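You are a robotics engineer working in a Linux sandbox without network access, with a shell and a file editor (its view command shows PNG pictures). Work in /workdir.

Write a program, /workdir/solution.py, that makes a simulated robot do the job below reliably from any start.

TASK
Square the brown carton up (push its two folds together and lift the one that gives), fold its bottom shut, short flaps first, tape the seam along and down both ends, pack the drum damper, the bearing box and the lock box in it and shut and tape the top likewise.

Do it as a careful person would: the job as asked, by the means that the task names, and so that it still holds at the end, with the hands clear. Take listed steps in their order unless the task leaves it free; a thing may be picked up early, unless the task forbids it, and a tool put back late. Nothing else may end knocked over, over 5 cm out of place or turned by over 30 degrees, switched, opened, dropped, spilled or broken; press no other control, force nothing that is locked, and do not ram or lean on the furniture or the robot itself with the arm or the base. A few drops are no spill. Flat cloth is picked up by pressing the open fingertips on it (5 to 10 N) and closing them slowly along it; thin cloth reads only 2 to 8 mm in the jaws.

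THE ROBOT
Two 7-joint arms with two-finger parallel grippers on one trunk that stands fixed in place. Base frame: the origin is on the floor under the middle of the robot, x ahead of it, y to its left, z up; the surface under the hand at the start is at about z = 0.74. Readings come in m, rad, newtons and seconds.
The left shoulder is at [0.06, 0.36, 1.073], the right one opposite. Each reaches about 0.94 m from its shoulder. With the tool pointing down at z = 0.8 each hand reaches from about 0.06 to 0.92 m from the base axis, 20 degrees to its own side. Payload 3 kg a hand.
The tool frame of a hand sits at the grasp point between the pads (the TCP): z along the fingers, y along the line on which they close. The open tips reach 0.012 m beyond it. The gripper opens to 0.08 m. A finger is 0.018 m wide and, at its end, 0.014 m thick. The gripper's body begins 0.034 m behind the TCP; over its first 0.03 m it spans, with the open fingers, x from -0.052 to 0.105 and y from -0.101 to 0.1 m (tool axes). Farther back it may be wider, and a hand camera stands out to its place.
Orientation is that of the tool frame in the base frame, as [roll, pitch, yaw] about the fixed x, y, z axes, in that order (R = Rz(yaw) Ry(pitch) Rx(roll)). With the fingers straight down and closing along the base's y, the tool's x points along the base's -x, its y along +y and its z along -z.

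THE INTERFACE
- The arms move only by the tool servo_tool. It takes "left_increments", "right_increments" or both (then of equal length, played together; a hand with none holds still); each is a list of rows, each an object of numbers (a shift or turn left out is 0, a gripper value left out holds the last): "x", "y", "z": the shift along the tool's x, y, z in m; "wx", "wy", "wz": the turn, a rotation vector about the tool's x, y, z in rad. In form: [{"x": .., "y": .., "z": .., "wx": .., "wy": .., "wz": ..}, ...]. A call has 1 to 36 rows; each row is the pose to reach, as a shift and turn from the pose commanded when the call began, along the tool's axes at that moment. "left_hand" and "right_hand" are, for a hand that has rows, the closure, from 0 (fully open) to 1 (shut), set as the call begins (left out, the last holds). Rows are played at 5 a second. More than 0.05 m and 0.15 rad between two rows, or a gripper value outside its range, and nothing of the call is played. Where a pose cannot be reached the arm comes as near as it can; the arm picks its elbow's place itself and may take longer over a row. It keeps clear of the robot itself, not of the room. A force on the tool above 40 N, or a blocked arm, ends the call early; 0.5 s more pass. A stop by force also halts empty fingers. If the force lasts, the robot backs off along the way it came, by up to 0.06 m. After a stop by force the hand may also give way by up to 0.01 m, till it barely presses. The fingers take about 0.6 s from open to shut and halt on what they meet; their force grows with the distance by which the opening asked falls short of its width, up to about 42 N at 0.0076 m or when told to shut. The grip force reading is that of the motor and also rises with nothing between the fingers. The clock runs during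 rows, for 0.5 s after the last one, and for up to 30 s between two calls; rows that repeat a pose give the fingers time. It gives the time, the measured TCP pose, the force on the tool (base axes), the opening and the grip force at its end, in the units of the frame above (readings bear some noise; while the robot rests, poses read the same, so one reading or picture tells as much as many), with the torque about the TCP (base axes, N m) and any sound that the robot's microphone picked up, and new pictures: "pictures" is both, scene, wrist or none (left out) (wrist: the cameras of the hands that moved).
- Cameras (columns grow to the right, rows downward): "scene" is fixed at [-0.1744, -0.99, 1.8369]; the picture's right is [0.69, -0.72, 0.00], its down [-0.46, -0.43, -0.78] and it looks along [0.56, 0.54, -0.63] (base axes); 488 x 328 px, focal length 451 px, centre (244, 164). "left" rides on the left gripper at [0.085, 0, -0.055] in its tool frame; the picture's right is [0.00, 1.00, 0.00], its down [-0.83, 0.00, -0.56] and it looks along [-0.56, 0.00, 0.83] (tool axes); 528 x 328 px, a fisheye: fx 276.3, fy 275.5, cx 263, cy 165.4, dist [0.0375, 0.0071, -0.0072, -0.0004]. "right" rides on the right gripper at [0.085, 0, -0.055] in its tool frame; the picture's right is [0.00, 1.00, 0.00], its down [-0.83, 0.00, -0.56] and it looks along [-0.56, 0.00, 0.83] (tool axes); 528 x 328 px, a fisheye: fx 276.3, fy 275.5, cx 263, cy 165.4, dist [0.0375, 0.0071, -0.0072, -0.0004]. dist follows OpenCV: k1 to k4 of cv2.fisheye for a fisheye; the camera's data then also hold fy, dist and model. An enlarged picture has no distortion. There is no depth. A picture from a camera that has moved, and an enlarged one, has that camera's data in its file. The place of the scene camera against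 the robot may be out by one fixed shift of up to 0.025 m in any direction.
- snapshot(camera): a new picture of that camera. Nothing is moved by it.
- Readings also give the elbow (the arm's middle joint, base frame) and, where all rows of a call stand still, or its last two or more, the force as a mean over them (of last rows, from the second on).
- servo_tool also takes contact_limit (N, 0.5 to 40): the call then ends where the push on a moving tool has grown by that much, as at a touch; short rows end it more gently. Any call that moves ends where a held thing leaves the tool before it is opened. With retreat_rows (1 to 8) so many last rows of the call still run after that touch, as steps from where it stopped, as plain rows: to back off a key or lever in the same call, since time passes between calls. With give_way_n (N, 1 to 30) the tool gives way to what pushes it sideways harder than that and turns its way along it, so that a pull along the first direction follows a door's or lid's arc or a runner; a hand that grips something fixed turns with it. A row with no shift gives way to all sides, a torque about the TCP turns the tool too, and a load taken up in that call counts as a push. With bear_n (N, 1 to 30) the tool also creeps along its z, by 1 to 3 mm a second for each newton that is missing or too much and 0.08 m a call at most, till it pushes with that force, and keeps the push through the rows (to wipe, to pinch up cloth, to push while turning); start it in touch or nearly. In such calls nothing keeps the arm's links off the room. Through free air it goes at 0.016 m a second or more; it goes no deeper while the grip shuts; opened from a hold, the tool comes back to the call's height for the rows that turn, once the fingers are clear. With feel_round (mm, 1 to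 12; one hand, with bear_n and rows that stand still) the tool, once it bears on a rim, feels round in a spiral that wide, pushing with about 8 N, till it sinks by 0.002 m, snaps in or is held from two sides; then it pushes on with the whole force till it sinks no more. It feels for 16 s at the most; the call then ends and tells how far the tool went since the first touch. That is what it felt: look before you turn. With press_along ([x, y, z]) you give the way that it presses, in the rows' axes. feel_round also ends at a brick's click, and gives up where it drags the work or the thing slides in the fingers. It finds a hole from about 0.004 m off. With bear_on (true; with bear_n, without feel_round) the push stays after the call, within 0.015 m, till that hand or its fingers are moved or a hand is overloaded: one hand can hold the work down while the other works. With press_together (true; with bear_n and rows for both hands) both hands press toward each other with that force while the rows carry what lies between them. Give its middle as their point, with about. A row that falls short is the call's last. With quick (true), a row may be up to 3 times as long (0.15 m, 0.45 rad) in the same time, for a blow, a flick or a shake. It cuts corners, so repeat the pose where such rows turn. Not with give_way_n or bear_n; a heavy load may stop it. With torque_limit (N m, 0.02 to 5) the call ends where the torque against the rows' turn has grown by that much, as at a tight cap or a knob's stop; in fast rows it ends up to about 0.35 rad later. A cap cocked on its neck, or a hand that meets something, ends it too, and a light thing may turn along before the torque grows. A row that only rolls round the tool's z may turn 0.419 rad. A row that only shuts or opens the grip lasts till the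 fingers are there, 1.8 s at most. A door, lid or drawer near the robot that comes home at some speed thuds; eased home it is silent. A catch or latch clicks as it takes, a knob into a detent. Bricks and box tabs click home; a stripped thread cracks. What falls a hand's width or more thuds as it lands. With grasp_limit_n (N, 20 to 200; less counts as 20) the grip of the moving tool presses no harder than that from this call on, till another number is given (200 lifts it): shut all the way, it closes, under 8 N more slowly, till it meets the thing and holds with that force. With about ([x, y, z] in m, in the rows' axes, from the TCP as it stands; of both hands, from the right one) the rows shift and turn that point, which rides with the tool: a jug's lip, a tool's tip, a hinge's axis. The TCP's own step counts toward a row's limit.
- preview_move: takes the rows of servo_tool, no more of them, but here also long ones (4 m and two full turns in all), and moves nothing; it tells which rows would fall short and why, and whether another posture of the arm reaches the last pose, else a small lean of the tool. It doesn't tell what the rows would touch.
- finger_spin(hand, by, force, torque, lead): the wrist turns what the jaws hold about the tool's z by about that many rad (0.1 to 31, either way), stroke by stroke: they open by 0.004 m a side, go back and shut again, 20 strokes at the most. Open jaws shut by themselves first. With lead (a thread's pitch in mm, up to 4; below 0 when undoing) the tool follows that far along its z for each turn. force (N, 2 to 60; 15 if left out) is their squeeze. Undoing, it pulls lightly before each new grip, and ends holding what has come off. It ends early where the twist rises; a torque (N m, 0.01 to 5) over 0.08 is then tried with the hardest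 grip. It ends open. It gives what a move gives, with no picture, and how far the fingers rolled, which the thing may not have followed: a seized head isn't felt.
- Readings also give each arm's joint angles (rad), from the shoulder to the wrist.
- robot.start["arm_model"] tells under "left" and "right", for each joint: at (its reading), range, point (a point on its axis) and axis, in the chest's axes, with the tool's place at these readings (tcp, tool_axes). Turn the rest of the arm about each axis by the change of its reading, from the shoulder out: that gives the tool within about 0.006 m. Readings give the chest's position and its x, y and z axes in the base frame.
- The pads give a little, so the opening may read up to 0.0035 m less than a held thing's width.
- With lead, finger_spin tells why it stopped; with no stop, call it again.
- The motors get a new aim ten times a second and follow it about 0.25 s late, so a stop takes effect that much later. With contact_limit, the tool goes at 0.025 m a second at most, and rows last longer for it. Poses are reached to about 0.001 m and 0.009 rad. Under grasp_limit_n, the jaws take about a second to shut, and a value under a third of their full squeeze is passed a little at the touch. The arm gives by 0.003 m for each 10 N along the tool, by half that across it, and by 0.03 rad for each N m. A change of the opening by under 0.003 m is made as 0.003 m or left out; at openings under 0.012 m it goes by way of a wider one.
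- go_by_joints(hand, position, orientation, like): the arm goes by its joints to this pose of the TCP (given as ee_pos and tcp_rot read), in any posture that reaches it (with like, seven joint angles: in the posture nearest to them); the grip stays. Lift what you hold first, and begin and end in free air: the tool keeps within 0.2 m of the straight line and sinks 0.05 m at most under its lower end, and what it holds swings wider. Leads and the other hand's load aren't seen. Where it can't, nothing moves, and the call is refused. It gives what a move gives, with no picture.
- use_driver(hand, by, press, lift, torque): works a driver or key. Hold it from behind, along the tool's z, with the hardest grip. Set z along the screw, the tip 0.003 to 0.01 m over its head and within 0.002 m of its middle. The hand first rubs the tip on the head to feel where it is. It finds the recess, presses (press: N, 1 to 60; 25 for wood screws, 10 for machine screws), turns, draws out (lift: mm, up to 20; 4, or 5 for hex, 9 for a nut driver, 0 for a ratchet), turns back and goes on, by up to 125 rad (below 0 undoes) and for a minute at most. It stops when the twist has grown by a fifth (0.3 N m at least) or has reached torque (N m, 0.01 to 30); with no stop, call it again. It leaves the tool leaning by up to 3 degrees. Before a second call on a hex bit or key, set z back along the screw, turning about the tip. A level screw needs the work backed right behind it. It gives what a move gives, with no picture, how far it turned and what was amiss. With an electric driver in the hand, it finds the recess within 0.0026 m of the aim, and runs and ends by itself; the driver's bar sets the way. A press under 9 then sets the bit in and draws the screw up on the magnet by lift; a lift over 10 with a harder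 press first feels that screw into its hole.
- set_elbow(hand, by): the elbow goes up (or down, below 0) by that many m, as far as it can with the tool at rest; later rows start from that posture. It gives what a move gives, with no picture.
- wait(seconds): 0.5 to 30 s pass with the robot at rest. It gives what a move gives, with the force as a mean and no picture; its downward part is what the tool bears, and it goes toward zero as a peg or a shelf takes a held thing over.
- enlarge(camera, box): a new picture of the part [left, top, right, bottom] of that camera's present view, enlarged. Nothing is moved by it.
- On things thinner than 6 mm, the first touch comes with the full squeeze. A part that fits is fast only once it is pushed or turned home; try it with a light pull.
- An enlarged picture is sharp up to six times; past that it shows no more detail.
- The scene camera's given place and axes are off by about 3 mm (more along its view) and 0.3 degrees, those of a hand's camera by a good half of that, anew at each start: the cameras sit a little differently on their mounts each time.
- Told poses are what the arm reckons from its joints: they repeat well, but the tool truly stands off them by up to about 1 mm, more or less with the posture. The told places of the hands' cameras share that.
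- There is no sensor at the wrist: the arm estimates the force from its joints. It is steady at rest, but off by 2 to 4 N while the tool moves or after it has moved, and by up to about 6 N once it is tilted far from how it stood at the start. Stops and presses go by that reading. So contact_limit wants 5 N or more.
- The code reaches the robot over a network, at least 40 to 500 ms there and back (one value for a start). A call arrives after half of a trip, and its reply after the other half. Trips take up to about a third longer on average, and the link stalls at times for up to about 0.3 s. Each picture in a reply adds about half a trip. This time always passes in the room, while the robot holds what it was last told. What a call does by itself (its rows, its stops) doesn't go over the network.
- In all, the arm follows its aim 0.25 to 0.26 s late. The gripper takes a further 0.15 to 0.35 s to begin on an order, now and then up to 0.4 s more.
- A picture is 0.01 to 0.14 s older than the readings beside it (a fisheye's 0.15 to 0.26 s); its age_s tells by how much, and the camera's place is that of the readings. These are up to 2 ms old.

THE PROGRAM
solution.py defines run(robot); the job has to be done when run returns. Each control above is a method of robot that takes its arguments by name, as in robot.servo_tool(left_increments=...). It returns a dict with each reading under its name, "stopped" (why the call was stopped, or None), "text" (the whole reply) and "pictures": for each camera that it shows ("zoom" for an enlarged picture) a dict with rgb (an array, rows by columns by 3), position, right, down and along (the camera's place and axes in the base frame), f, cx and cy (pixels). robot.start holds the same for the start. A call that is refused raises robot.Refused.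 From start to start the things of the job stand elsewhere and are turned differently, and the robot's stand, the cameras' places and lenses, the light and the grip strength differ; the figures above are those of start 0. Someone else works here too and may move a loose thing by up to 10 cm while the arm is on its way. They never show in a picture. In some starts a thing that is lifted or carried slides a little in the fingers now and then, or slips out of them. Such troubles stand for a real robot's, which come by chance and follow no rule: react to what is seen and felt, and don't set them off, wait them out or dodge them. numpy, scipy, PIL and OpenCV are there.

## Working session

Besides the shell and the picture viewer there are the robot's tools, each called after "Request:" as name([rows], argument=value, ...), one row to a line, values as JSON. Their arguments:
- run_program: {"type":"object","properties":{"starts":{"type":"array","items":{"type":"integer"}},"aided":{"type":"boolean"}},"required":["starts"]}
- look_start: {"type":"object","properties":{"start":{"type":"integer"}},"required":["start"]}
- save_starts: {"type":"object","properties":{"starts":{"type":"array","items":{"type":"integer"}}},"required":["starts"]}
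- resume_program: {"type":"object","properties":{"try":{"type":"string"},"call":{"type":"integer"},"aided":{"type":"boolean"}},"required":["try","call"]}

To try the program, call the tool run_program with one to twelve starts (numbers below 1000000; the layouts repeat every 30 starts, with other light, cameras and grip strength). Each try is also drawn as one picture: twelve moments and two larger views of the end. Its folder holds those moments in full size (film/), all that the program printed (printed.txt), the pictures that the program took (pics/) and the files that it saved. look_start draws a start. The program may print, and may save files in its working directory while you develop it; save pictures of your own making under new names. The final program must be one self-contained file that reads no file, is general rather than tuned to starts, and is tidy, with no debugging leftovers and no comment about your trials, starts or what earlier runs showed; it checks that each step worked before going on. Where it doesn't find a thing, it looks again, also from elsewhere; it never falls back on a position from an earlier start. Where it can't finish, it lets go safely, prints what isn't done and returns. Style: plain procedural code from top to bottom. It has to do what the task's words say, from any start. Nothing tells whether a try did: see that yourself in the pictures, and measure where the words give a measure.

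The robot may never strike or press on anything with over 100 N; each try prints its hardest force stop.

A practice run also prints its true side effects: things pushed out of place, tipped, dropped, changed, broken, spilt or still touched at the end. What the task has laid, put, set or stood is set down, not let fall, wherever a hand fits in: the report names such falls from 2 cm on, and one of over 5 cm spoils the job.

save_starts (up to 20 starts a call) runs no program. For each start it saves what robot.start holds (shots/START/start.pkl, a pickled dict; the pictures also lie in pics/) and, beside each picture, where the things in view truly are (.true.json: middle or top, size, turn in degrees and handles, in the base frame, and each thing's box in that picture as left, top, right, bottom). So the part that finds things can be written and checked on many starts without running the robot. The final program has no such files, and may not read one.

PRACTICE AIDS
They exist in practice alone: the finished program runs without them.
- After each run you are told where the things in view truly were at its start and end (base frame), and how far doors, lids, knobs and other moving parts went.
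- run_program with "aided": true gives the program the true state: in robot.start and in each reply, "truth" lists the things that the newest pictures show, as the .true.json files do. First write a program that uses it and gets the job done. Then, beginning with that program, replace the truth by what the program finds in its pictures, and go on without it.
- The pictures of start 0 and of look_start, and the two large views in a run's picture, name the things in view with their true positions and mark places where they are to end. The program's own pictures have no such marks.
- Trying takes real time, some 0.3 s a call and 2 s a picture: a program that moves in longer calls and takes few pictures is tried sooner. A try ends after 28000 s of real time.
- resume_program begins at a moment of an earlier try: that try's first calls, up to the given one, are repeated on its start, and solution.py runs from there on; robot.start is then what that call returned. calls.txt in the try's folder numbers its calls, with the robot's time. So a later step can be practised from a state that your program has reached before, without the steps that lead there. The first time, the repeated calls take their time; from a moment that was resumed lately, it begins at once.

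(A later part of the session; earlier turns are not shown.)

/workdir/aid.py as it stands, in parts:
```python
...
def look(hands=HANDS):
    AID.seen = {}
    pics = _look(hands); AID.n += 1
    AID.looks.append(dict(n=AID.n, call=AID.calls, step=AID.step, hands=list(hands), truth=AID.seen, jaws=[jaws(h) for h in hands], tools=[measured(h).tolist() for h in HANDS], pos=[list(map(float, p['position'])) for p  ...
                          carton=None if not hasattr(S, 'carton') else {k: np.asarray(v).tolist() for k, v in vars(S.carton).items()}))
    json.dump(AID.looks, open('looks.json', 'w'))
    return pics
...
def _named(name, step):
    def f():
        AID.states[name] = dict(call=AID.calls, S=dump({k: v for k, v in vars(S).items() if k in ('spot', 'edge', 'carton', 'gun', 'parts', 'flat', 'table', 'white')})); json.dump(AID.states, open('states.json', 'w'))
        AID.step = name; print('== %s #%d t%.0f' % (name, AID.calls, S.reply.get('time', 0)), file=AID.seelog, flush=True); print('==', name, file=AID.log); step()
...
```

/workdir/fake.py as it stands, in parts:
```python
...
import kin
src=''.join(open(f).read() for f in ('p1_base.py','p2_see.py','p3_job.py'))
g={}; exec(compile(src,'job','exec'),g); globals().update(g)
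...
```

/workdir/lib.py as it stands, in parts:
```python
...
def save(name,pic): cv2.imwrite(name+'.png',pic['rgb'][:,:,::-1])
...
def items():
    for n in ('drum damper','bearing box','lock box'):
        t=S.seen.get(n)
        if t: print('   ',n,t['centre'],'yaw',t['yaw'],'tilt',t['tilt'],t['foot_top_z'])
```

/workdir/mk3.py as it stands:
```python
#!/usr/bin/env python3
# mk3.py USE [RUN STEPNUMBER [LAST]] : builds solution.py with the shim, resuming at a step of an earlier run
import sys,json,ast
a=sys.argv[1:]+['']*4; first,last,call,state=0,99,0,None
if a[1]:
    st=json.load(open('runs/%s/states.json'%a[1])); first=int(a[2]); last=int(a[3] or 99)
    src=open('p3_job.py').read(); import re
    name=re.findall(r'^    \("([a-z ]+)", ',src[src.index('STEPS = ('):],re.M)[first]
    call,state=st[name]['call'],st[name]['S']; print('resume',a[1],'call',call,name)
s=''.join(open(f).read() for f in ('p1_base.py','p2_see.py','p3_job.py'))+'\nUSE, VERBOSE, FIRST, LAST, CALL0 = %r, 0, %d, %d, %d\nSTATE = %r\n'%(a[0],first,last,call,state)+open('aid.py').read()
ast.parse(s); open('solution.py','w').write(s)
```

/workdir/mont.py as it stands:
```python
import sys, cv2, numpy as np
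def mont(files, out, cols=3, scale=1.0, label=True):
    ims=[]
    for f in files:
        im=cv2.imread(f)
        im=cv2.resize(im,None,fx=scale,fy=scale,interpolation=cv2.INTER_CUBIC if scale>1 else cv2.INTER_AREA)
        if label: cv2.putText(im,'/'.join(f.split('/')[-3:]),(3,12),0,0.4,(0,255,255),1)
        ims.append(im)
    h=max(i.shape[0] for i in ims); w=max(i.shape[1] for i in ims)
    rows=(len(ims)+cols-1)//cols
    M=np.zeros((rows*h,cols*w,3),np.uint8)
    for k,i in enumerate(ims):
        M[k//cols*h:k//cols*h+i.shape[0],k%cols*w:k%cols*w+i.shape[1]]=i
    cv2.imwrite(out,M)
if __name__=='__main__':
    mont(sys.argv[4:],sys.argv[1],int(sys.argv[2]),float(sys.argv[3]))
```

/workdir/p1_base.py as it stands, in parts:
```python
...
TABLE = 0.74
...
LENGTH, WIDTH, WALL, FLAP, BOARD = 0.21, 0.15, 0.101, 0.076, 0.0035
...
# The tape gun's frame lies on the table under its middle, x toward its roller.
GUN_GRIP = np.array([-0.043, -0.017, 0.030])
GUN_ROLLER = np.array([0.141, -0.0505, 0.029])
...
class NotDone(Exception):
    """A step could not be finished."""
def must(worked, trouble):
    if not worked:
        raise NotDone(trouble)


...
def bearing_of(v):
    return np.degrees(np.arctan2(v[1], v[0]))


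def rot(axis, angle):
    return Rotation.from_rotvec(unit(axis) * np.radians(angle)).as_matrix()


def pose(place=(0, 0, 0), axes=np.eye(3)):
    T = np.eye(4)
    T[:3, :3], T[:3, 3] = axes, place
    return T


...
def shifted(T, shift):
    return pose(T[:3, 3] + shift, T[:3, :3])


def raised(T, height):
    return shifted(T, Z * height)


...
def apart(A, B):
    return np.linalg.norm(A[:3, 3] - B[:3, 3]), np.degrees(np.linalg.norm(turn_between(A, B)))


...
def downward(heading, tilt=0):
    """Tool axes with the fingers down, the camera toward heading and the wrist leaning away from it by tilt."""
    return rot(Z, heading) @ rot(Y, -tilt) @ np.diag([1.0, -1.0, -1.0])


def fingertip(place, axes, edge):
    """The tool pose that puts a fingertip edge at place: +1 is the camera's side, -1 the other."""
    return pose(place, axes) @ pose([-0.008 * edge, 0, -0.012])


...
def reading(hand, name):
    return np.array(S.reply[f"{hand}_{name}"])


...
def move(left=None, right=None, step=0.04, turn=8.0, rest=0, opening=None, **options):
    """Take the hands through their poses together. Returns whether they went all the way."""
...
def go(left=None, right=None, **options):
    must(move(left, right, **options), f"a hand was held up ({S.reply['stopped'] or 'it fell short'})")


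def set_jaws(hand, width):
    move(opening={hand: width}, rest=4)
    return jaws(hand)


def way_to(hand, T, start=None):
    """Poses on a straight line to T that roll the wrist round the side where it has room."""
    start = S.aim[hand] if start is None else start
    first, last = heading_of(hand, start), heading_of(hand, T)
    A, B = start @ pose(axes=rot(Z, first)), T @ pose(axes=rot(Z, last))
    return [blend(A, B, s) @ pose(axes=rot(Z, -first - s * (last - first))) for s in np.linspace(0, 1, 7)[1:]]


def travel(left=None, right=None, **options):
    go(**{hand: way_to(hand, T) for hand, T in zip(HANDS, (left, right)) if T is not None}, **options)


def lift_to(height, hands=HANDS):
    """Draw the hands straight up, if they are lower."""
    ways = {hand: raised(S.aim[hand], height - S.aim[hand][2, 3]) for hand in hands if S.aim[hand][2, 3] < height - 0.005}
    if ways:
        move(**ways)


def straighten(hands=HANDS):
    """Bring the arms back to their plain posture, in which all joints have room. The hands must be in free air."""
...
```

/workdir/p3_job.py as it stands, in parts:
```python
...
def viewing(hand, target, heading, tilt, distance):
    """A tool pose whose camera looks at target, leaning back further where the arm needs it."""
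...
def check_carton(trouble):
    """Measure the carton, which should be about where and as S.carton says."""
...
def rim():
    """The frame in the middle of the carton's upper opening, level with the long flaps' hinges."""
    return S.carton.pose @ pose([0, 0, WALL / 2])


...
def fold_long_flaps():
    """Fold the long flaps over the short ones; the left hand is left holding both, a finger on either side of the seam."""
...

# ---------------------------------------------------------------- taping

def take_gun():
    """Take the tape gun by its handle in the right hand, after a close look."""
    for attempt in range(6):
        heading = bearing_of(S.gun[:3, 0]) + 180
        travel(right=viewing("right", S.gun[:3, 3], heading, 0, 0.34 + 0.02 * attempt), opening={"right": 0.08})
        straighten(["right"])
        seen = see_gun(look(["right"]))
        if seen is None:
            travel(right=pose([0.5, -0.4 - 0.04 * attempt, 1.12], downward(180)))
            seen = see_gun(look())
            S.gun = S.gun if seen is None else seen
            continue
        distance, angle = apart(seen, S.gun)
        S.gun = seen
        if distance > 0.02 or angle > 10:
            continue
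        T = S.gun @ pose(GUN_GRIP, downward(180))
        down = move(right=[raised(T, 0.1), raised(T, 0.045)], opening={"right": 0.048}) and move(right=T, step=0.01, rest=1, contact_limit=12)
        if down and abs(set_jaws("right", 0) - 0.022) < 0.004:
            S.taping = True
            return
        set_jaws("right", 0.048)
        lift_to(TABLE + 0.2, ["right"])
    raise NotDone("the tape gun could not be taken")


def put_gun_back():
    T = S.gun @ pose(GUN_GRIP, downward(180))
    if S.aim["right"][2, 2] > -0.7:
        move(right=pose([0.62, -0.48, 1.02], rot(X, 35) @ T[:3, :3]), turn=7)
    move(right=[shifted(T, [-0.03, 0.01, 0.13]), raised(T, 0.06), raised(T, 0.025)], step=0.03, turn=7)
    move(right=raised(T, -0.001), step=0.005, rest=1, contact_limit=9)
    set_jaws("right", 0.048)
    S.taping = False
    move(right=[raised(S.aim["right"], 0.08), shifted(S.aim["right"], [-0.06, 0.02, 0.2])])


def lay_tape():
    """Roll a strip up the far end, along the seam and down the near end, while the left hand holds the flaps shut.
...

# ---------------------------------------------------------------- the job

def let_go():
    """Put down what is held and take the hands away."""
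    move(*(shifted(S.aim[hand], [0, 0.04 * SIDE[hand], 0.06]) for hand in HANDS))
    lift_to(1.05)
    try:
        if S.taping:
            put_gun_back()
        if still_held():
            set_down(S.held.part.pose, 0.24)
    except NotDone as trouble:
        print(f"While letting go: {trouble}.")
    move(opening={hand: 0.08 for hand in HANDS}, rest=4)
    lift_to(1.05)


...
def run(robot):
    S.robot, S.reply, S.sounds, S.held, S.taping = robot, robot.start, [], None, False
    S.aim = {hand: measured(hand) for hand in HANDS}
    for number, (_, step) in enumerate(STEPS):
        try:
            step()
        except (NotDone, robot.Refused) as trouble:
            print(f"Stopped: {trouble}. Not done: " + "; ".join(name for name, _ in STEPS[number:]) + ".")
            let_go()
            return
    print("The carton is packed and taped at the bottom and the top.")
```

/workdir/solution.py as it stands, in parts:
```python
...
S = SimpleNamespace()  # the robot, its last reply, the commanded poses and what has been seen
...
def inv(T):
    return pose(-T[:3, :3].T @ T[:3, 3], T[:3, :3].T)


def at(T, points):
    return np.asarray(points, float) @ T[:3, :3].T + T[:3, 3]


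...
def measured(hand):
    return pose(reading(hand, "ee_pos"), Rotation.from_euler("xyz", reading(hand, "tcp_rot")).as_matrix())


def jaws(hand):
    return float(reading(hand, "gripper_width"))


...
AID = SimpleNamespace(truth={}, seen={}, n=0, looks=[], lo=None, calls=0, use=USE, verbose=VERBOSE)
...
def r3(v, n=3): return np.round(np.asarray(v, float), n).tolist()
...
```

```bash
cd /workdir && for s in 0 3 10 12; do echo "=== $s"; grep -E "^  !|^==" runs/045_start$s/seen.txt | cut -c1-230 | tr '\n' ';' | sed 's/== //g'; echo; done; grep -A200 "== taping the bottom" runs/045_start12/moves.txt | cut -c1-260 | tail -42
```

```text
=== 0
finding the things #0 t0;clearing a place to work on #8 t6;squaring the carton up #44 t75;standing it bottom up #77 t140;folding the bottom shut #88 t159;taping the bottom #124 t232;turning the carton upright #168 t332;spreading the top flaps #190 t370;packing the drum damper #199 t386;packing the bearing box #217 t420;packing the lock box #235 t452;folding the top shut #253 t483;taping the top #273 t541;
=== 3
finding the things #0 t0;clearing a place to work on #8 t10;squaring the carton up #45 t95;standing it bottom up #77 t167;folding the bottom shut #88 t189;taping the bottom #124 t274;turning the carton upright #171 t395;spreading the top flaps #193 t439;packing the drum damper #202 t458;packing the bearing box #220 t498;packing the lock box #239 t538;folding the top shut #257 t577;taping the top #277 t644;
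=== 10
finding the things #0 t0;clearing a place to work on #4 t3;squaring the carton up #29 t55;standing it bottom up #61 t118;folding the bottom shut #72 t137;taping the bottom #108 t210;turning the carton upright #153 t313;spreading the top flaps #175 t351;packing the drum damper #184 t368;packing the bearing box #202 t402;packing the lock box #220 t438;folding the top shut #268 t526;taping the top #288 t585;
=== 12
finding the things #0 t0;clearing a place to work on #8 t7;squaring the carton up #45 t77;standing it bottom up #77 t142;folding the bottom shut #88 t161;taping the bottom #125 t236;  ! #195 ['roll:880', 'lay_tape:884'] stopped in row 5 (right hand): the held thing left the tool; the commanded pose is now the measured one;  ! #198 ['put_gun_back:852', 'let_go:940'] stopped in row 11 (right hand): the force on the tool passed its limit at 40 N (the readings are from after the stop); the commanded pose is;
#156 t305 roll:880 r [0.4679, -0.0802, 1.0918] F[3.0, 3.0, 6.0] w0.0234
#157 t313 roll:880 r [0.3791, -0.0812, 1.007] F[0.0, 1.0, 2.0] w0.0221 Q4 [-0.19, -0.12, 0.44, 2.8, 1.81, 1.51, -0.68]
#158 t314 roll:880 r [0.3791, -0.0812, 1.0071] F[0.0, 1.0, 2.0] w0.0221 Q4 [-0.19, -0.12, 0.44, 2.8, 1.81, 1.51, -0.68]
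#159 t316 roll:880 r [0.3804, -0.0812, 0.9879] F[0.0, 3.0, 3.0] w0.0221 Q4 [-0.2, -0.04, 0.44, 2.78, 1.8, 1.49, -0.74]
#160 t318 roll:880 r [0.3812, -0.0817, 0.9719] F[-0.0, 2.0, 1.0] w0.0221 Q4 [-0.2, 0.03, 0.44, 2.76, 1.78, 1.48, -0.79]
#161 t322 roll:880 r [0.4322, -0.0805, 1.0205] F[-2.0, 5.0, -1.0] w0.0221 Q4 [-0.2, -0.02, 0.42, 2.64, 1.76, 1.47, -0.22]
#162 t324 roll:880 r [0.4439, -0.0805, 1.0266] F[-2.0, 1.0, -2.0] w0.0221 Q4 [-0.21, -0.01, 0.42, 2.61, 1.74, 1.47, -0.13]
#163 t325 roll:880 r [0.4517, -0.0811, 1.0297] F[-2.0, 2.0, 1.0] w0.0221 Q4 [-0.21, 0.0, 0.41, 2.59, 1.74, 1.46, -0.09]
#164 t327 lay_tape:914 r [0.3905, -0.0813, 1.021] F[2.0, 2.0, -1.0] w0.0221 Q4 [-0.18, -0.14, 0.42, 2.77, 1.79, 1.5, -0.23]
#165 t330 lay_tape:915 l [0.647, 0.0731, 1.0817] F[0.0, 1.0, -0.0] w0.0637 r [0.4216, -0.3005, 1.1221] F[-0.0, 3.0, -0.0] w0.0221 Q4 [-0.45, -0.24, 0.0, 2.59, 1.24, 1.89, -0.0]
#166 t333 put_gun_back:851 r [0.6195, -0.4807, 1.0196] F[-0.0, 2.0, -2.0] w0.0221
#167 t336 put_gun_back:852 r [0.7292, -0.5745, 0.7951] F[-2.0, -1.0, 0.0] w0.0221
#168 t338 put_gun_back:853 r [0.7287, -0.5751, 0.7722] F[-1.0, 0.0, 4.0] w0.0221 stopped in row 7 (right hand): the force on the tool changed by as much as was asked; the commanded pose now lies on the row's line, as far along as t
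#169 t340 set_jaws:202 r [0.7287, -0.5751, 0.7723] F[-0.0, -0.0, 4.0] w0.0480
#170 t342 put_gun_back:856 r [0.6684, -0.5553, 0.9716] F[-1.0, -0.0, 1.0] w0.0480
#171 t346 stand_by:296 l [0.6204, 0.1091, 1.0993] F[0.0, 2.0, -0.0] w0.0797 r [0.6198, -0.2702, 1.0994] F[-0.0, -2.0, 0.0] w0.0800
#175 t350 fold_long_flap:723 l [0.6575, 0.0292, 1.0559] F[-0.0, 1.0, -1.0] w0.0637
#176 t352 fold_long_flap:724 l [0.657, 0.0091, 0.9794] F[0.0, 2.0, -0.0] w0.0637
#177 t357 fold_long_flap:725 l [0.6578, -0.0525, 0.936] F[-0.0, 2.0, 6.0] w0.0640
#178 t360 fold_long_flap:723 r [0.7063, -0.2072, 1.0576] F[-2.0, 2.0, 5.0] w0.0640
#179 t361 fold_long_flap:724 r [0.7056, -0.1864, 0.9808] F[-0.0, 1.0, 3.0] w0.0640
#180 t366 fold_long_flap:725 r [0.7063, -0.1252, 0.9365] F[0.0, -2.0, 6.0] w0.0637
#181 t368 fold_long_flaps:736 l [0.6572, -0.0137, 0.9808] F[-0.0, 1.0, -1.0] w0.0637
#182 t369 fold_long_flaps:737 l [0.617, 0.0265, 1.0299] F[1.0, 1.0, -0.0] w0.0637
#183 t373 fold_long_flaps:738 l [0.5863, -0.0583, 1.0303] F[0.0, 3.0, 1.0] w0.0797
#184 t375 fold_long_flaps:739 l [0.5854, -0.0887, 0.9626] F[-0.0, 2.0, 1.0] w0.0797
#185 t376 fold_long_flaps:740 l [0.5852, -0.0879, 0.9531] F[1.0, 3.0, 3.0] w0.0522
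#186 t378 fold_long_flaps:742 l [0.5852, -0.0902, 0.9335] F[-2.0, 1.0, 13.0] w0.0509
#187 t381 fold_long_flaps:744 r [0.7061, -0.264, 1.0743] F[-1.0, -1.0, 3.0] w0.0640
#188 t385 take_gun:826 r [0.6683, -0.5507, 0.9667] F[-2.0, 1.0, 1.0] w0.0800
#192 t389 take_gun:839 r [0.7296, -0.5746, 0.8156] F[0.0, -2.0, 0.0] w0.0480
#193 t392 take_gun:839 r [0.7296, -0.575, 0.7698] F[-1.0, -3.0, 2.0] w0.0480
#194 t394 set_jaws:202 r [0.7288, -0.5749, 0.7703] F[-0.0, -3.0, 2.0] w0.0221
#195 t396 roll:880 r [0.722, -0.5647, 0.8857] F[-1.0, -2.0, 1.0] w0.0000 stopped in row 5 (right hand): the held thing left the tool; the commanded pose is now the measured one
#196 t397 let_go:936 l [0.5847, -0.0499, 0.9929] F[0.0, 1.0, 1.0] w0.0518 r [0.722, -0.604, 0.9457] F[-0.0, -1.0, 1.0] w0.0000
#197 t398 lift_to:222 l [0.585, -0.0497, 1.0539] F[1.0, 2.0, -0.0] w0.0518 r [0.7215, -0.6047, 1.0493] F[-1.0, -0.0, -0.0] w0.0000
#198 t401 put_gun_back:852 r [0.7296, -0.5741, 0.806] F[1.0, 1.0, 3.0] w0.0000 stopped in row 11 (right hand): the force on the tool passed its limit at 40 N (the readings are from after the stop); the commanded pose is now the m
#199 t402 put_gun_back:853 r [0.7297, -0.5742, 0.806] F[0.0, -1.0, 2.0] w0.0000 stopped in row 2 (right hand): the force on the tool changed by as much as was asked; the commanded pose now lies on the row's line, as far along as t
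#200 t404 set_jaws:202 r [0.73, -0.5743, 0.806] F[1.0, 0.0, 4.0] w0.0480
#201 t406 put_gun_back:856 r [0.6701, -0.554, 1.0054] F[-2.0, -1.0, 0.0] w0.0480
#202 t409 let_go:945 l [0.585, -0.0496, 1.0538] F[-0.0, 0.0, 2.0] w0.0797 r [0.6705, -0.554, 1.0055] F[-2.0, -1.0, 1.0] w0.0800
#203 t410 lift_to:222 r [0.6707, -0.5541, 1.0498] F[-0.0, -2.0, 1.0] w0.0800
```

View /workdir/runs/045_start12/film.png

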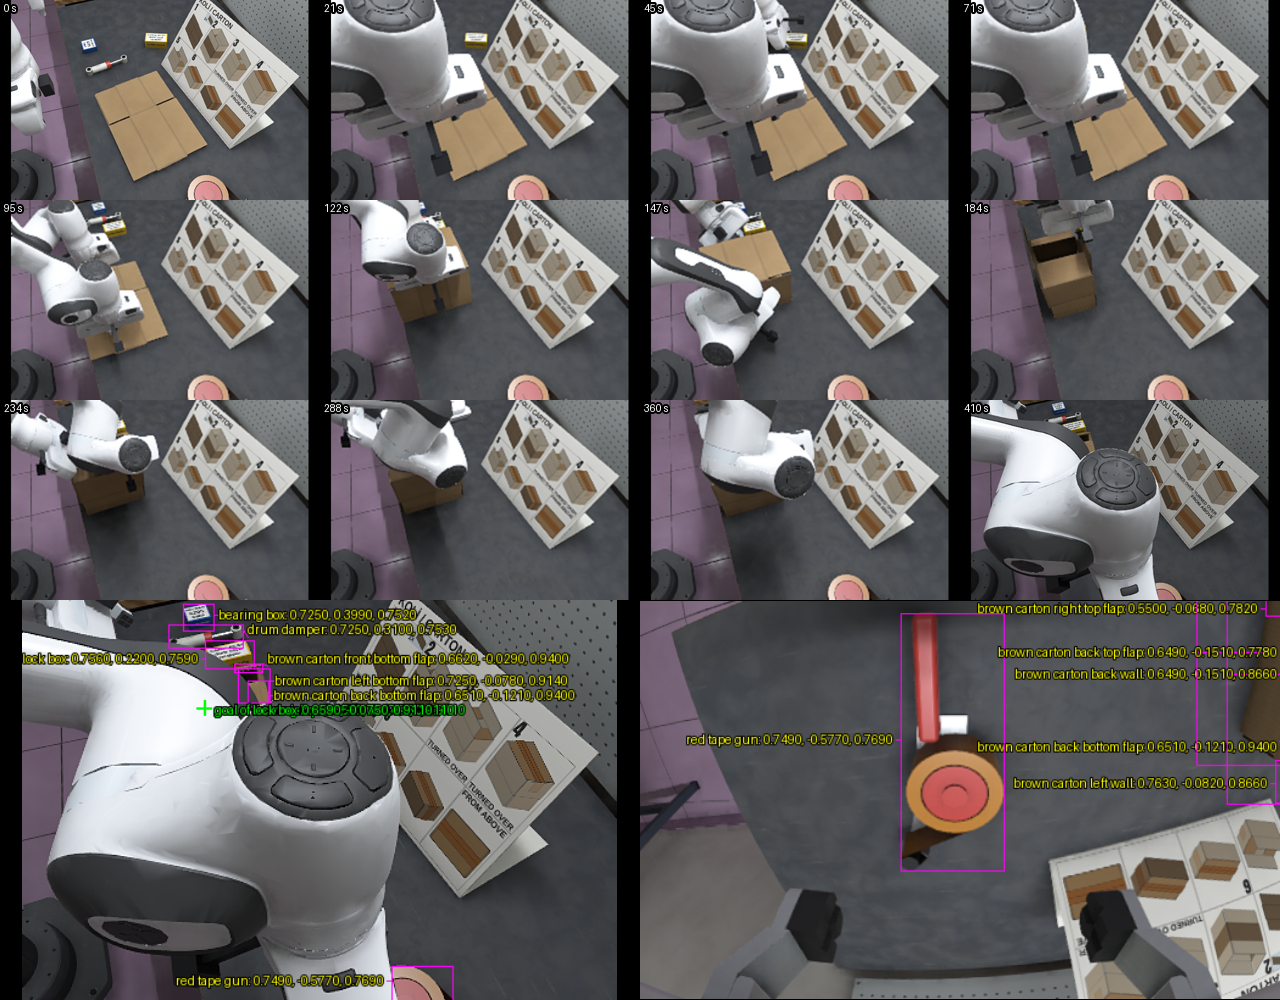

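```bash
cd /workdir && grep -A32 "== taping the bottom" runs/045_start12/moves.txt | cut -c1-170; grep -E "gun|carton" runs/045_start12/seen.txt | tail -5 | cut -c1-150; echo; grep -A60 "== packing the lock" runs/045_start10/moves.txt | cut -c1-200 | head -32;  grep -A12 "== packing the lock" runs/045_start10/seen.txt | cut -c1-150
```

```text
== taping the bottom
#126 t240 take_gun:826 r [0.6685, -0.551, 0.9669] F[-1.0, -2.0, 2.0] w0.0800
#127 t242 straighten:232 r [0.6682, -0.5512, 0.967] F[-2.0, -2.0, -0.0] w0.0800 Q4 [-0.29, 0.38, -0.02, 1.83, 0.01, 0.94, -0.2]
#131 t245 take_gun:839 r [0.7284, -0.5746, 0.8162] F[-0.0, -2.0, 0.0] w0.0480
#132 t248 take_gun:839 r [0.7287, -0.575, 0.7709] F[-1.0, -1.0, 2.0] w0.0480
#133 t250 set_jaws:202 r [0.7285, -0.5751, 0.7709] F[1.0, -1.0, 4.0] w0.0221
#134 t258 roll:880 r [0.793, -0.0785, 1.1002] F[1.0, 2.0, -0.0] w0.0221
#135 t259 roll:880 r [0.8121, -0.0791, 1.052] F[-0.0, 3.0, 1.0] w0.0221
#136 t261 roll:880 r [0.7973, -0.0788, 1.0528] F[5.0, 4.0, 2.0] w0.0221
#137 t262 roll:880 r [0.7936, -0.0791, 1.0529] F[6.0, 4.0, 1.0] w0.0227
#138 t264 roll:880 r [0.7902, -0.0791, 1.053] F[7.0, 5.0, 2.0] w0.0230
#139 t265 roll:880 r [0.7866, -0.079, 1.0533] F[6.0, 5.0, -0.0] w0.0234
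#140 t266 roll:880 r [0.7828, -0.0788, 1.0531] F[6.0, 2.0, 0.0] w0.0237
#141 t268 roll:880 r [0.7791, -0.0791, 1.0629] F[6.0, 5.0, -1.0] w0.0240
#142 t272 roll:880 r [0.767, -0.0784, 1.1173] F[1.0, 3.0, -1.0] w0.0221
#143 t274 roll:880 r [0.7647, -0.0791, 1.1146] F[0.0, 2.0, 1.0] w0.0221
#144 t275 roll:880 r [0.7647, -0.0792, 1.1136] F[1.0, 2.0, 4.0] w0.0221
#145 t276 roll:880 r [0.7655, -0.0787, 1.1131] F[0.0, 2.0, 7.0] w0.0221
#146 t277 roll:880 r [0.7653, -0.079, 1.113] F[0.0, 2.0, 9.0] w0.0221
#147 t279 roll:880 r [0.7462, -0.078, 1.1128] F[2.0, 5.0, 6.0] w0.0221
#148 t280 roll:880 r [0.7462, -0.078, 1.1128] F[2.0, 4.0, 6.0] w0.0221
#149 t282 roll:880 r [0.7213, -0.0792, 1.1109] F[4.0, 2.0, 7.0] w0.0221
#150 t284 roll:880 r [0.7213, -0.0792, 1.1109] F[4.0, 2.0, 7.0] w0.0221
#151 t286 roll:880 r [0.6864, -0.0789, 1.1104] F[4.0, 2.0, 10.0] w0.0221
#152 t288 lay_tape:902 l [0.5677, 0.0002, 0.9792] F[-0.0, 1.0, 1.0] w0.0518
#153 t292 lay_tape:903 l [0.6654, -0.0208, 0.9538] F[-2.0, 6.0, 2.0] w0.0637
#154 t294 lay_tape:904 l [0.6665, -0.0198, 0.9333] F[-1.0, 6.0, 6.0] w0.0637
#155 t302 roll:880 r [0.5262, -0.0803, 1.1024] F[2.0, 3.0, 5.0] w0.0240
#156 t305 roll:880 r [0.4679, -0.0802, 1.0918] F[3.0, 3.0, 6.0] w0.0234
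#157 t313 roll:880 r [0.3791, -0.0812, 1.007] F[0.0, 1.0, 2.0] w0.0221 Q4 [-0.19, -0.12, 0.44, 2.8, 1.81, 1.51, -0.68]
#158 t314 roll:880 r [0.3791, -0.0812, 1.0071] F[0.0, 1.0, 2.0] w0.0221 Q4 [-0.19, -0.12, 0.44, 2.8, 1.81, 1.51, -0.68]
#159 t316 roll:880 r [0.3804, -0.0812, 0.9879] F[0.0, 3.0, 3.0] w0.0221 Q4 [-0.2, -0.04, 0.44, 2.78, 1.8, 1.49, -0.74]
#160 t318 roll:880 r [0.3812, -0.0817, 0.9719] F[-0.0, 2.0, 1.0] w0.0221 Q4 [-0.2, 0.03, 0.44, 2.76, 1.78, 1.48, -0.79]
   carton #108 [0.659, -0.0791] yaw 0.1 shear 0.01 long [0.0, 0.0] dz -0.0002 tip 0.0 short [65.0, 65.1] other [1.1, 0.7, 0.0, -0.0]
   gun #130 ([0.773, -0.562], -6) | None
   carton #174 [0.6568, -0.0882] yaw -0.2 shear 0.04 long [53.0, 53.0] dz -0.0002 tip 0.0 short [88.8, 88.8] other [-1.2, 1.6, 0.0, -0.0]
   gun #191 ([0.774, -0.562], -6) | None
  ! #198 ['put_gun_back:852', 'let_go:940'] stopped in row 11 (right hand): the force on the tool passed its limit at 40 N (the readings are from afte

== packing the lock box
#221 t441 pick_up:418 l [0.6854, 0.235, 0.9888] F[-1.0, 0.0, -0.0] w0.0797
#222 t443 pick_up:419 l [0.6853, 0.2349, 0.9114] F[-1.0, -0.0, -1.0] w0.0797
#225 t446 pick_up:430 l [0.7207, 0.212, 0.8109] F[-2.0, 0.0, 0.0] w0.0718
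#226 t449 pick_up:431 l [0.7202, 0.2121, 0.7715] F[-2.0, 0.0, 0.0] w0.0718
#227 t451 set_jaws:202 l [0.7205, 0.2121, 0.7716] F[-2.0, 0.0, 3.0] w0.0485
#228 t459 lower_into_carton:795 l [0.6098, -0.0613, 0.8728] F[0.0, -1.0, -0.0] w0.0485
#229 t460 lower_into_carton:795 l [0.6099, -0.0609, 0.8724] F[0.0, -0.0, -1.0] w0.0485
#230 t463 lower_into_carton:796 l [0.6093, -0.0637, 0.8235] F[0.0, 1.0, -1.0] w0.0485 stopped in row 11 (left hand): the force on the tool changed by as much as was asked; the commanded pose now lies 
#231 t464 lift_to:222 l [0.6089, -0.0628, 0.9824] F[-0.0, -2.0, -2.0] w0.0485
#232 t470 set_down:450 l [0.721, 0.2121, 1.0117] F[-1.0, 0.0, -1.0] w0.0485
#233 t472 set_down:452 l [0.7219, 0.2119, 0.7864] F[-2.0, 1.0, -2.0] w0.0485
#234 t474 set_down:453 l [0.7216, 0.2121, 0.7719] F[-3.0, 1.0, 2.0] w0.0485
#235 t476 set_jaws:202 l [0.7216, 0.2124, 0.7705] F[-2.0, 0.0, -1.0] w0.0715
#236 t478 lift_to:222 l [0.7212, 0.2122, 0.9807] F[-2.0, 0.0, -2.0] w0.0715
#237 t481 stand_by:296 l [0.6195, 0.1106, 1.1001] F[-0.0, 1.0, -0.0] w0.0797 r [0.6188, -0.2705, 1.1003] F[1.0, 0.0, -2.0] w0.0799
#244 t486 stand_by:296 r [0.6185, -0.2705, 1.1004] F[1.0, 1.0, -1.0] w0.0799
#245 t489 search_part:403 l [0.5498, 0.2011, 1.0995] F[0.0, -1.0, -1.0] w0.0797
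#249 t492 pick_up:418 l [0.6879, 0.2358, 0.99] F[-2.0, -0.0, 0.0] w0.0797
#250 t494 pick_up:419 l [0.6878, 0.2354, 0.9123] F[-3.0, 1.0, -1.0] w0.0797
#253 t498 pick_up:430 l [0.7232, 0.213, 0.8111] F[-2.0, 0.0, 1.0] w0.0715
#254 t500 pick_up:431 l [0.7222, 0.2133, 0.7708] F[-1.0, 1.0, -1.0] w0.0715
#255 t502 set_jaws:202 l [0.7222, 0.2133, 0.771] F[-1.0, 1.0, -1.0] w0.0485
#256 t510 lower_into_carton:795 l [0.6169, -0.0625, 0.8713] F[-1.0, 0.0, -1.0] w0.0485
#257 t511 lower_into_carton:795 l [0.6172, -0.0622, 0.8717] F[-1.0, 0.0, -1.0] w0.0485
#258 t514 lower_into_carton:796 l [0.6167, -0.0636, 0.8183] F[-4.0, 1.0, 11.0] w0.0485
#259 t517 set_jaws:202 l [0.6167, -0.0636, 0.8184] F[-1.0, -1.0, 1.0] w0.0586
#260 t519 lift_to:222 l [0.6212, -0.0617, 0.976] F[-1.0, -1.0, -1.0] w0.0586
#261 t522 stand_by:296 l [0.6202, 0.1103, 1.0995] F[0.0, -2.0, 0.0] w0.0797 r [0.6188, -0.2704, 1.1002] F[-0.0, 1.0, 1.0] w0.0799
#262 t523 straighten:232 l [0.6202, 0.1097, 1.1004] F[-1.0, -2.0, 0.0] w0.0797 Q4 [0.21, 0.14, 0.18, 1.83, 0.15, 1.11, -1.25]
== folding the top shut
#269 t530 fold_short_flaps:694 l [0.4836, -0.0288, 0.9513] F[-0.0, -0.0, -0.0] w0.0797 r [0.7478, -0.1274, 0.9724] F[-0.0, 1.0, -2.0] w0.0799
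== packing the lock box #220 t438
   part #224 lock box ([0.688, 0.233], -33) | None
   carton #240 [0.662, -0.08] yaw -1.7 shear -0.05 long [-70.0, -71.0] dz 0.0001 tip 0.0 short [-1.5, 0.0] other [90.1, 90.0, 89.8, 89.8]
   inside #243 lock box False ([0.018, 0.315, -0.084], -33.0, 0) seen None
   part #248 lock box ([0.689, 0.234], -33) | None
   part #252 lock box ([0.689, 0.234], -33) | None
   carton #265 [0.664, -0.0805] yaw -1.9 shear -0.05 long [-70.0, -71.0] dz 0.0001 tip 0.0 short [-1.5, 0.0] other [90.1, 90.0, 89.7, 89.7]
   inside #268 lock box True ([-0.018, 0.016, -0.064], 178.0, 18) seen None
== folding the top shut #268 t526
== taping the top #288 t585
   gun #292 ([0.732, -0.56], 17) | None
   carton #330 [0.6682, -0.0828] yaw -3.1 shear -0.04 long [90.0, 90.0] dz 0.0001 tip 0.0 short [89.9, 89.9] other [90.0, 90.0, 89.7, 89.7]
   tape #333 None
```

```bash
cd /workdir
cat > x3.py <<'E'

def ingrip(tag):
    from PIL import Image
    AID.seen = {}; S.reply = S.robot.wait(seconds=0.5)
    p = S.robot.snapshot(camera='right')['pictures']['right']; Image.fromarray(p['rgb']).save(tag + '.png')
    g = AID.seen.get('red tape gun')
    print(tag, r3(measured('right')[:3, 3]), round(jaws('right'), 4), g and ({k: v for k, v in g.items() if k not in ('box', 'name')}, r3(at(inv(measured('right')), g['centre']), 4)))
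def exp():
    ingrip('g135'); S.robot.snapshot(camera='left')
STEPS = STEPS[:5] + (('exp', exp),)
E
python3 mk3.py '' 045_start12 5 && cat x3.py >> solution.py
```

```text
resume 045_start12 call 125 taping the bottom
```

Request:
resume_program(try="045_start12", call=135, aided=true)

```text
start 12: the program ran to its end; ended at 261 s after 3 calls; force stops 0; side effects: wj carton back bottom is still touched; wj carton front bottom is still touched; wj gun is still touched; picture: runs/046_start12/film.png
truly, at the start (base frame, m): brown carton middle [0.734, -0.173, 0.742], turned -83.0 degrees; drum damper middle [0.674, 0.031, 0.753], turned 7.0 degrees; brown carton inside top [0.69, -0.178, 0.818], turned -83.0 degrees; bearing box middle [0.631, 0.163, 0.752], turned -90.0 degrees; lock box middle [0.899, 0.088, 0.759], turned -24.0 degrees; brown carton back bottom flap middle [0.663, -0.332, 0.751], turned to 0.0 degrees (shut 90.0, open 0.0); brown carton front bottom flap middle [0.646, -0.183, 0.742], turned to 0.0 degrees (shut 90.0, open 0.0); brown carton left bottom flap middle [0.646, -0.153, 0.748], turned to 0.0 degrees (shut 90.0, open 0.0); brown carton right bottom flap middle [0.67, -0.362, 0.744], turned to -0.0 degrees (shut 90.0, open 0.0); brown carton back wall middle [0.751, -0.322, 0.751], turned to 178.0 degrees (shut 90.0, open 0.0); brown carton left wall middle [0.731, -0.143, 0.748], turned to 2.0 degrees (shut 90.0, open 0.0); brown carton back top flap middle [0.84, -0.312, 0.751], turned to 0.0 degrees (shut 90.0, open 0.0); brown carton left top flap middle [0.815, -0.133, 0.748], turned to 0.0 degrees (shut 90.0, open 0.0); brown carton front top flap middle [0.822, -0.163, 0.742], turned to 0.0 degrees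 (shut 90.0, open 0.0); brown carton right top flap middle [0.839, -0.342, 0.744], turned to -0.0 degrees (shut 90.0, open 0.0)
truly, at the end (base frame, m): brown carton middle [0.661, -0.006, 0.866], turned -179.0 degrees; drum damper middle [0.725, 0.31, 0.753], turned 0.0 degrees; brown carton inside top [0.662, -0.083, 0.911], turned -179.0 degrees; bearing box middle [0.725, 0.399, 0.752], turned 0.0 degrees; lock box middle [0.756, 0.22, 0.759], turned 0.0 degrees; brown carton right bottom flap middle [0.591, -0.085, 0.913], turned to 89.7 degrees (shut 90.0, open 0.0); red tape gun middle [0.832, -0.062, 1.015], turned 81.0 degrees; brown carton right wall middle [0.553, -0.084, 0.866], turned to 88.3 degrees (shut 90.0, open 0.0); brown carton back bottom flap middle [0.658, -0.122, 0.917], turned to 90.0 degrees (shut 90.0, open 0.0); brown carton front bottom flap middle [0.661, -0.044, 0.917], turned to 90.0 degrees (shut 90.0, open 0.0); brown carton back wall middle [0.659, -0.16, 0.866], turned to 91.7 degrees (shut 90.0, open 0.0); brown carton left bottom flap middle [0.728, -0.081, 0.913], turned to 89.7 degrees (shut 90.0, open 0.0); brown carton right top flap middle [0.553, -0.084, 0.781], turned to -0.0 degrees (shut 90.0, open 0.0); brown carton back top flap middle [0.659, -0.159, 0.778], turned to 1.5 degrees (shut 90.0, open 0.0); brown carton left wall middle [0.767, -0.082, 0.866], turned to 88.3 degrees (shut 90.0, open 0.0); brown carton left top flap middle [0.767, -0.082, 0.782], turned to 0.0 degrees (shut 90.0, open 0.0)
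truly, parts that move: brown carton back bottom flap turns from 90 (shut) to 0 (open) degrees: 0 at the start, 0 to 90 on the way, 90 at the end; brown carton front bottom flap turns from 90 (shut) to 0 (open) degrees: 0 at the start, 0 to 90 on the way, 90 at the end; brown carton left bottom flap turns from 90 (shut) to 0 (open) degrees: 0 at the start, 0 to 118.1 on the way, 89.7 at the end; brown carton right bottom flap turns from 90 (shut) to 0 (open) degrees: -0 at the start, -0 to 118.4 on the way, 89.7 at the end; brown carton back wall turns from 90 (shut) to 0 (open) degrees: 178 at the start, 45 to 178 on the way, 91.7 at the end; brown carton left wall turns from 90 (shut) to 0 (open) degrees: 2 at the start, 2 to 135 on the way, 88.3 at the end; brown carton back top flap turns from 90 (shut) to 0 (open) degrees: 0 at the start, 0 to 3.5 on the way, 1.5 at the end; brown carton left top flap turns from 90 (shut) to 0 (open) degrees: 0 at the start, 0 to 0 on the way, 0 at the end
g135 [0.812, -0.079, 1.052] 0.0221 ({'centre': [0.832, -0.062, 1.015], 'size': [0.307, 0.125, 0.058], 'yaw': 81.0, 'tilt': 109, 'foot_top_z': [0.858, 1.173], 'handles': [[0.81, -0.093, 1.102]]}, [-0.0384, 0.0174, 0.0171])
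The carton is packed and taped at the bottom and the top.
```

```bash
cd /workdir && ls runs/046_start12/pics runs/013*/pics | head -30; python3 mont.py v/a.png 2 1.2 runs/046_start12/g135.png runs/046_start12/pics/*left.png
```

```text
runs/013_start3/pics:
000_left.json
000_left.png
000_right.json
000_right.png
000_scene.json
000_scene.png
001_left.json
001_left.png
001_right.json
001_right.png
002_right.json
002_right.png
004_right.json
004_right.png
005_right.json
005_right.png
007_right.json
007_right.png
007_scene.json
007_scene.png
008_left.json
008_left.png
008_right.json
008_right.png
008_scene.json
008_scene.png
009_left.json
009_left.png
009_right.json
```

View /workdir/v/a.png

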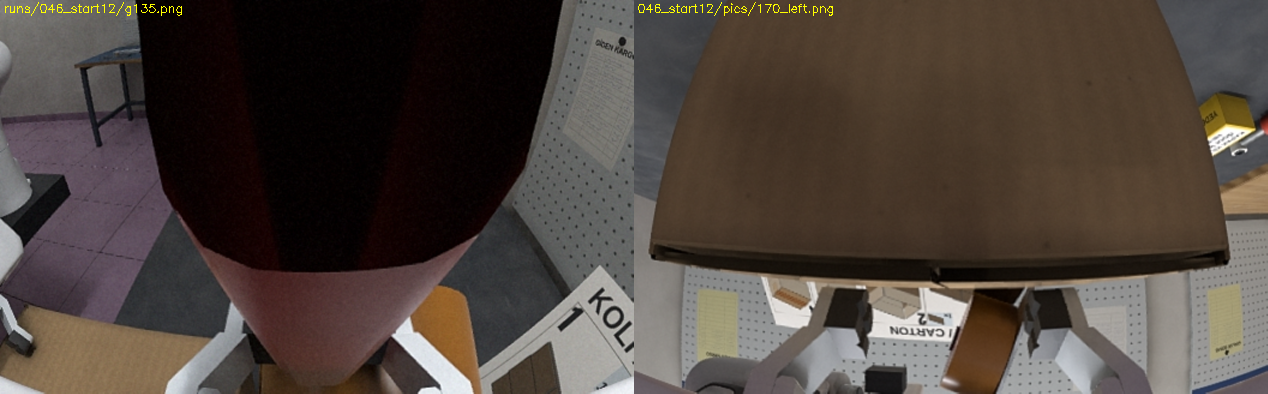

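```bash
cd /workdir
python3 - <<'E'
s=open('p3_job.py').read()
a=s.index('# ---------------------------------------------------------------- taping'); b=s.index('# ---------------------------------------------------------------- the job')
s=s[:a]+'''# ---------------------------------------------------------------- taping

def gun_hold():
    """The tool pose in the gun's frame. The hand leans over the handle, so that the heavy nose has no room to sink."""
    return pose(GUN_GRIP, downward(180, -20))


def find_gun():
    """Look at the tape gun from close by until it is seen twice in one place."""
    for attempt in range(6):
        travel(right=viewing("right", S.gun[:3, 3], bearing_of(S.gun[:3, 0]) + 180, 0, 0.34), opening={"right": 0.08})
        straighten(["right"])
        seen = see_gun(look(["right"]))
        if seen is None:
            travel(right=pose([0.52 + 0.06 * (attempt % 2), -0.34 - 0.05 * attempt, 1.12], downward(180)))
            seen = see_gun(look(["right"]))
            S.gun = S.gun if seen is None else seen
            continue
        distance, angle = apart(seen, S.gun)
        S.gun = seen
        if distance < 0.02 and angle < 10:
            return
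    raise NotDone("the tape gun is not to be seen")


def take_gun():
    for _ in range(5):
        find_gun()
        T = S.gun @ gun_hold()
        down = (move(right=way_to("right", raised(T, 0.1)) + [raised(T, 0.04)], opening={"right": 0.048})
                and move(right=T, step=0.01, rest=1, contact_limit=12))
        if down and abs(set_jaws("right", 0) - GUN_HANDLE) < 0.004:
            S.gun_in_hand = True
            return
        set_jaws("right", 0.048)
        lift_to(TABLE + 0.2, ["right"])
    raise NotDone("the tape gun could not be taken")


def still_armed():
    S.gun_in_hand = S.gun_in_hand and jaws("right") > GUN_HANDLE - 0.008
    return S.gun_in_hand


def put_gun_back():
    """Lay the gun where it lay at first. Returns False if it has left the fingers on the way."""
    T = S.gun_home @ gun_hold()
    if still_armed() and S.aim["right"][2, 2] > -0.6:
        move(right=pose([0.62, -0.48, 0.98], rot(X, 45) @ T[:3, :3]), turn=7)
    if still_armed():
        move(right=[raised(T, 0.06), raised(T, 0.02)], step=0.03, turn=7)
    if still_armed():
        move(right=raised(T, -0.001), step=0.005, rest=1, contact_limit=9)
    laid = still_armed()
    if laid:
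        set_jaws("right", 0.048)
        S.gun, S.gun_in_hand = S.gun_home, False
    lift_to(max(S.aim["right"][2, 3] + 0.05, TABLE + 0.2), ["right"])
    return laid


def tidy_gun():
    """Have the gun lie in its own place."""
    for _ in range(4):
        if put_gun_back():
            return
        find_gun()
        distance, angle = apart(S.gun, S.gun_home)
        if distance < 0.025 and angle < 15:
            return
        take_gun()
    raise NotDone("the tape gun could not be put back")


def lay_tape():
    """Roll a strip up the far end, along the seam and down the near end, while the left hand holds the flaps shut.

    On the ends the roller's pressure is told by its lag behind the aim, on the seam by the force reading.
    Returns whether the tape was heard to run all the way in one piece and to be cut, or None if none was laid.
    """
    top = rim() @ pose([0, 0, BOARD / 2])
    roller = pose(-GUN_ROLLER) @ gun_hold()
    leg = -WALL / 2

    def gun(x, z, lean, y=0.0):
        """The tool pose with the roller's axle at x, y, z and the gun's handle leaning toward the robot."""
        return top @ pose([x, y, z], rot(Y, -lean) @ np.column_stack([-Z, X, -Y])) @ roller

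    def lag():
        return at(inv(top) @ measured("right") @ inv(roller), [0, 0, 0])[0] - at(inv(top) @ S.aim["right"] @ inv(roller), [0, 0, 0])[0]

    def from_side(z, x=0.02, y=0.055):
        return top @ fingertip([x, y, z], downward(90, -45), 1)

    def roll(path, step=0.005, turn=3.5):
        go(right=path, step=step, turn=turn, rest=2)
        return S.sounds

    T = S.aim["right"]
    behind = [gun(0.05, 0.05, 20, -0.25), gun(0.13, 0.045, 15, -0.1), gun(0.132, 0.03, 12), gun(0.132, leg, 3)]
    for path in ([raised(T, 0.05), pose([0.68, -0.5, 0.9], rot(X, 45) @ T[:3, :3])], behind):
        if not move(right=path, step=0.03, turn=7, rest=2):
            must(not still_armed(), "the tape gun met something on its way to the carton")
            return None
    slack, weight, start = lag(), reading("right", "contact_force")[2], []
    for x in (0.116, 0.112, 0.112, 0.112):
        start += roll(gun(x, leg, 3), 0.004)
        lack = 0.1187 - x - (lag() - slack) + 0.002 * ("rip" not in start)
        top = top @ pose([-np.clip(lack, -0.005, 0.005), 0, 0])
        if x < 0.115 and abs(lack) < 0.0015:
            break
    start += roll(gun(0.112, leg + 0.01, 3))
    if "rip" not in start:
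        move(right=[shifted(S.aim["right"], [0.025, 0, 0])] + behind[2::-1], step=0.02)
        return None
    strip = []
    for z in np.arange(0.005, 0.04, 0.003):
        strip += roll(gun(0.112, z, 3), 0.004)
        if lag() - slack < 0.0025:
            break
    roller = pose([0.011 - z, 0, 0]) @ roller
    strip += roll([gun(0.109, 0.0145, 3), gun(0.099, 0.0145, 3)], 0.004)
    for x, tries in ((0.099, 6), (0.08, 2), (0.055, 2), (0.02, 1)):
        for _ in range(tries):
            strip += roll(gun(x, 0.0115, 3))
            lack = 10 - (reading("right", "contact_force")[2] - weight)
            if abs(lack) < 3:
                break
            roller = pose([np.clip(lack * 0.00018, -0.002, 0.002), 0, 0]) @ roller
    go([shifted(S.aim["left"], [-0.01, 0, 0.025]), shifted(S.aim["left"], [-0.02, 0.08, 0.05])], step=0.02)
    go([top @ pose([-0.07, 0.14, 0.08], downward(150)), top @ pose([-0.02, 0.13, 0.07], downward(95, -10)), from_side(0.02)], opening={"left": 0.064})
    go(from_side(-0.003), step=0.008, rest=1)
    strip += roll([gun(0.02 - 0.12 * s, 0.0115 - 0.0015 * s, 3 + 32 * s) for s in np.linspace(0, 1, 13)], 0.006)
    strip += roll([gun(-0.112, 0.011, 40), gun(-0.124, 0.007, 48), gun(-0.128, -0.003, 54), gun(-0.124, -0.011, 58), gun(-0.117, -0.015, 60)], 0.004)
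    top = top @ pose([np.clip(0.0028 + lag() - slack, -0.003, 0.004), 0, 0])
    strip += roll([gun(-0.117, -0.017, 60), gun(-0.117, leg + 0.016, 60)])
    end = roll(gun(-0.117, leg, 60))
    for x, lean in ((-0.1185, 42), (-0.1175, 38), (-0.116, 36)):
        end += roll(gun(x, leg, lean))
        if end[-1:] == ["snap"]:
            break
    go(right=gun(-0.16, leg, 42), step=0.01)
    move([from_side(0.05), from_side(0.15, 0, 0.15)], [gun(-0.17, 0.05, 42), gun(-0.13, 0.05, 42, -0.22)], step=0.03)
    return start[-1] == "rip" and "snap" not in strip and strip.count("rip") > 7 and end[-1:] == ["snap"]


def tape_seam(which):
    find_gun()
    S.gun_home = S.gun if S.gun_home is None else S.gun_home
    for _ in range(6):
        take_gun()
        whole = lay_tape()
        if whole is None:
            put_gun_back()
            continue
        tidy_gun()
        shut = min(check_carton(f"the carton was upset while its {which} was taped").long) > 80
        if whole and shut and see_tape(look()):
            return
        fold_long_flaps()
    raise NotDone(f"the tape does not hold the {which} shut")


'''+s[b:]
s=s.replace('''        if S.taping:
            put_gun_back()''','''        if still_armed():
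            put_gun_back()''')
s=s.replace('S.robot, S.reply, S.sounds, S.held, S.taping = robot, robot.start, [], None, False','S.robot, S.reply, S.sounds, S.held, S.gun_in_hand, S.gun_home = robot, robot.start, [], None, False, None')
open('p3_job.py','w').write(s)
s=open('p1_base.py').read()
s=s.replace('GUN_GRIP = np.array([-0.043, -0.017, 0.030])','GUN_HANDLE = 0.022\nGUN_GRIP = np.array([-0.041, -0.017, 0.029])')
open('p1_base.py','w').write(s)
s=open('aid.py').read()
s=s.replace("'carton', 'gun', 'parts'","'carton', 'gun', 'gun_home', 'parts'")
open('aid.py','w').write(s)
E
timeout 500 python3 fake.py 6 12 2>&1 | tail -20; TRACE=lay_tape python3 fake.py 6 | grep right | awk 'NR%3==0' | head -24
```

```text
start 6
   staged [([0.73, 0.29], 0), ([0.73, 0.38], 0), ([0.79, 0.18], -11)]
The carton is packed and taped at the bottom and the top.
   time 599
start 12
   staged [([0.73, 0.31], 0), ([0.73, 0.4], 0), ([0.76, 0.22], 0)]
The carton is packed and taped at the bottom and the top.
   time 622
      T lay_tape:661 right [-0.13, 0.9, 0.5, 1.14, 0.94, 1.11, 1.26]
      T lay_tape:666 right [-0.18, 0.79, 0.53, 1.33, 0.99, 1.06, 1.19]
      T lay_tape:677 right [-0.2, 0.7, 0.54, 1.35, 1.0, 1.09, 1.26]
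      T lay_tape:684 right [-0.22, 0.65, 0.55, 1.42, 1.03, 1.08, 1.23]
      T lay_tape:684 right [-0.21, 0.66, 0.55, 1.43, 1.03, 1.07, 1.22]
      T lay_tape:684 right [-0.24, 0.6, 0.57, 1.52, 1.06, 1.06, 1.17]
      T lay_tape:684 right [-0.31, 0.43, 0.61, 1.79, 1.19, 1.03, 1.06]
      T lay_tape:693 right [-0.3, -0.36, 0.76, 2.85, 2.21, 1.22, -0.47]
      T lay_tape:698 right [-0.36, -0.21, 0.75, 2.69, 2.01, 1.12, -0.13]
      J right [ 0.22  0.35 -0.5   1.93  0.21  0.91 -0.49] [-0.25  0.35  0.    1.83  0.    0.96 -0.35] [-0.25  0.31  0.    1.94 -0.    0.9  -0.35]
      T lay_tape:666 right [-0.23, 0.98, 0.64, 1.27, 0.86, 0.99, 1.15]
      T lay_tape:666 right [-0.26, 0.92, 0.66, 1.37, 0.89, 0.96, 1.11]
      T lay_tape:681 right [-0.31, 0.78, 0.69, 1.47, 0.93, 0.97, 1.16]
      T lay_tape:684 right [-0.31, 0.79, 0.69, 1.47, 0.93, 0.96, 1.15]
      T lay_tape:684 right [-0.31, 0.8, 0.69, 1.47, 0.93, 0.96, 1.14]
      T lay_tape:684 right [-0.38, 0.69, 0.74, 1.67, 1.02, 0.91, 1.04]
      T lay_tape:692 right [-0.73, -0.09, 1.07, 2.56, 1.89, 1.08, 0.02]
      T lay_tape:695 right [-0.72, 0.19, 1.1, 2.75, 2.17, 1.08, -0.93]
      T lay_tape:701 right [-0.77, -0.03, 1.19, 2.77, 2.11, 1.11, -0.41]
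```

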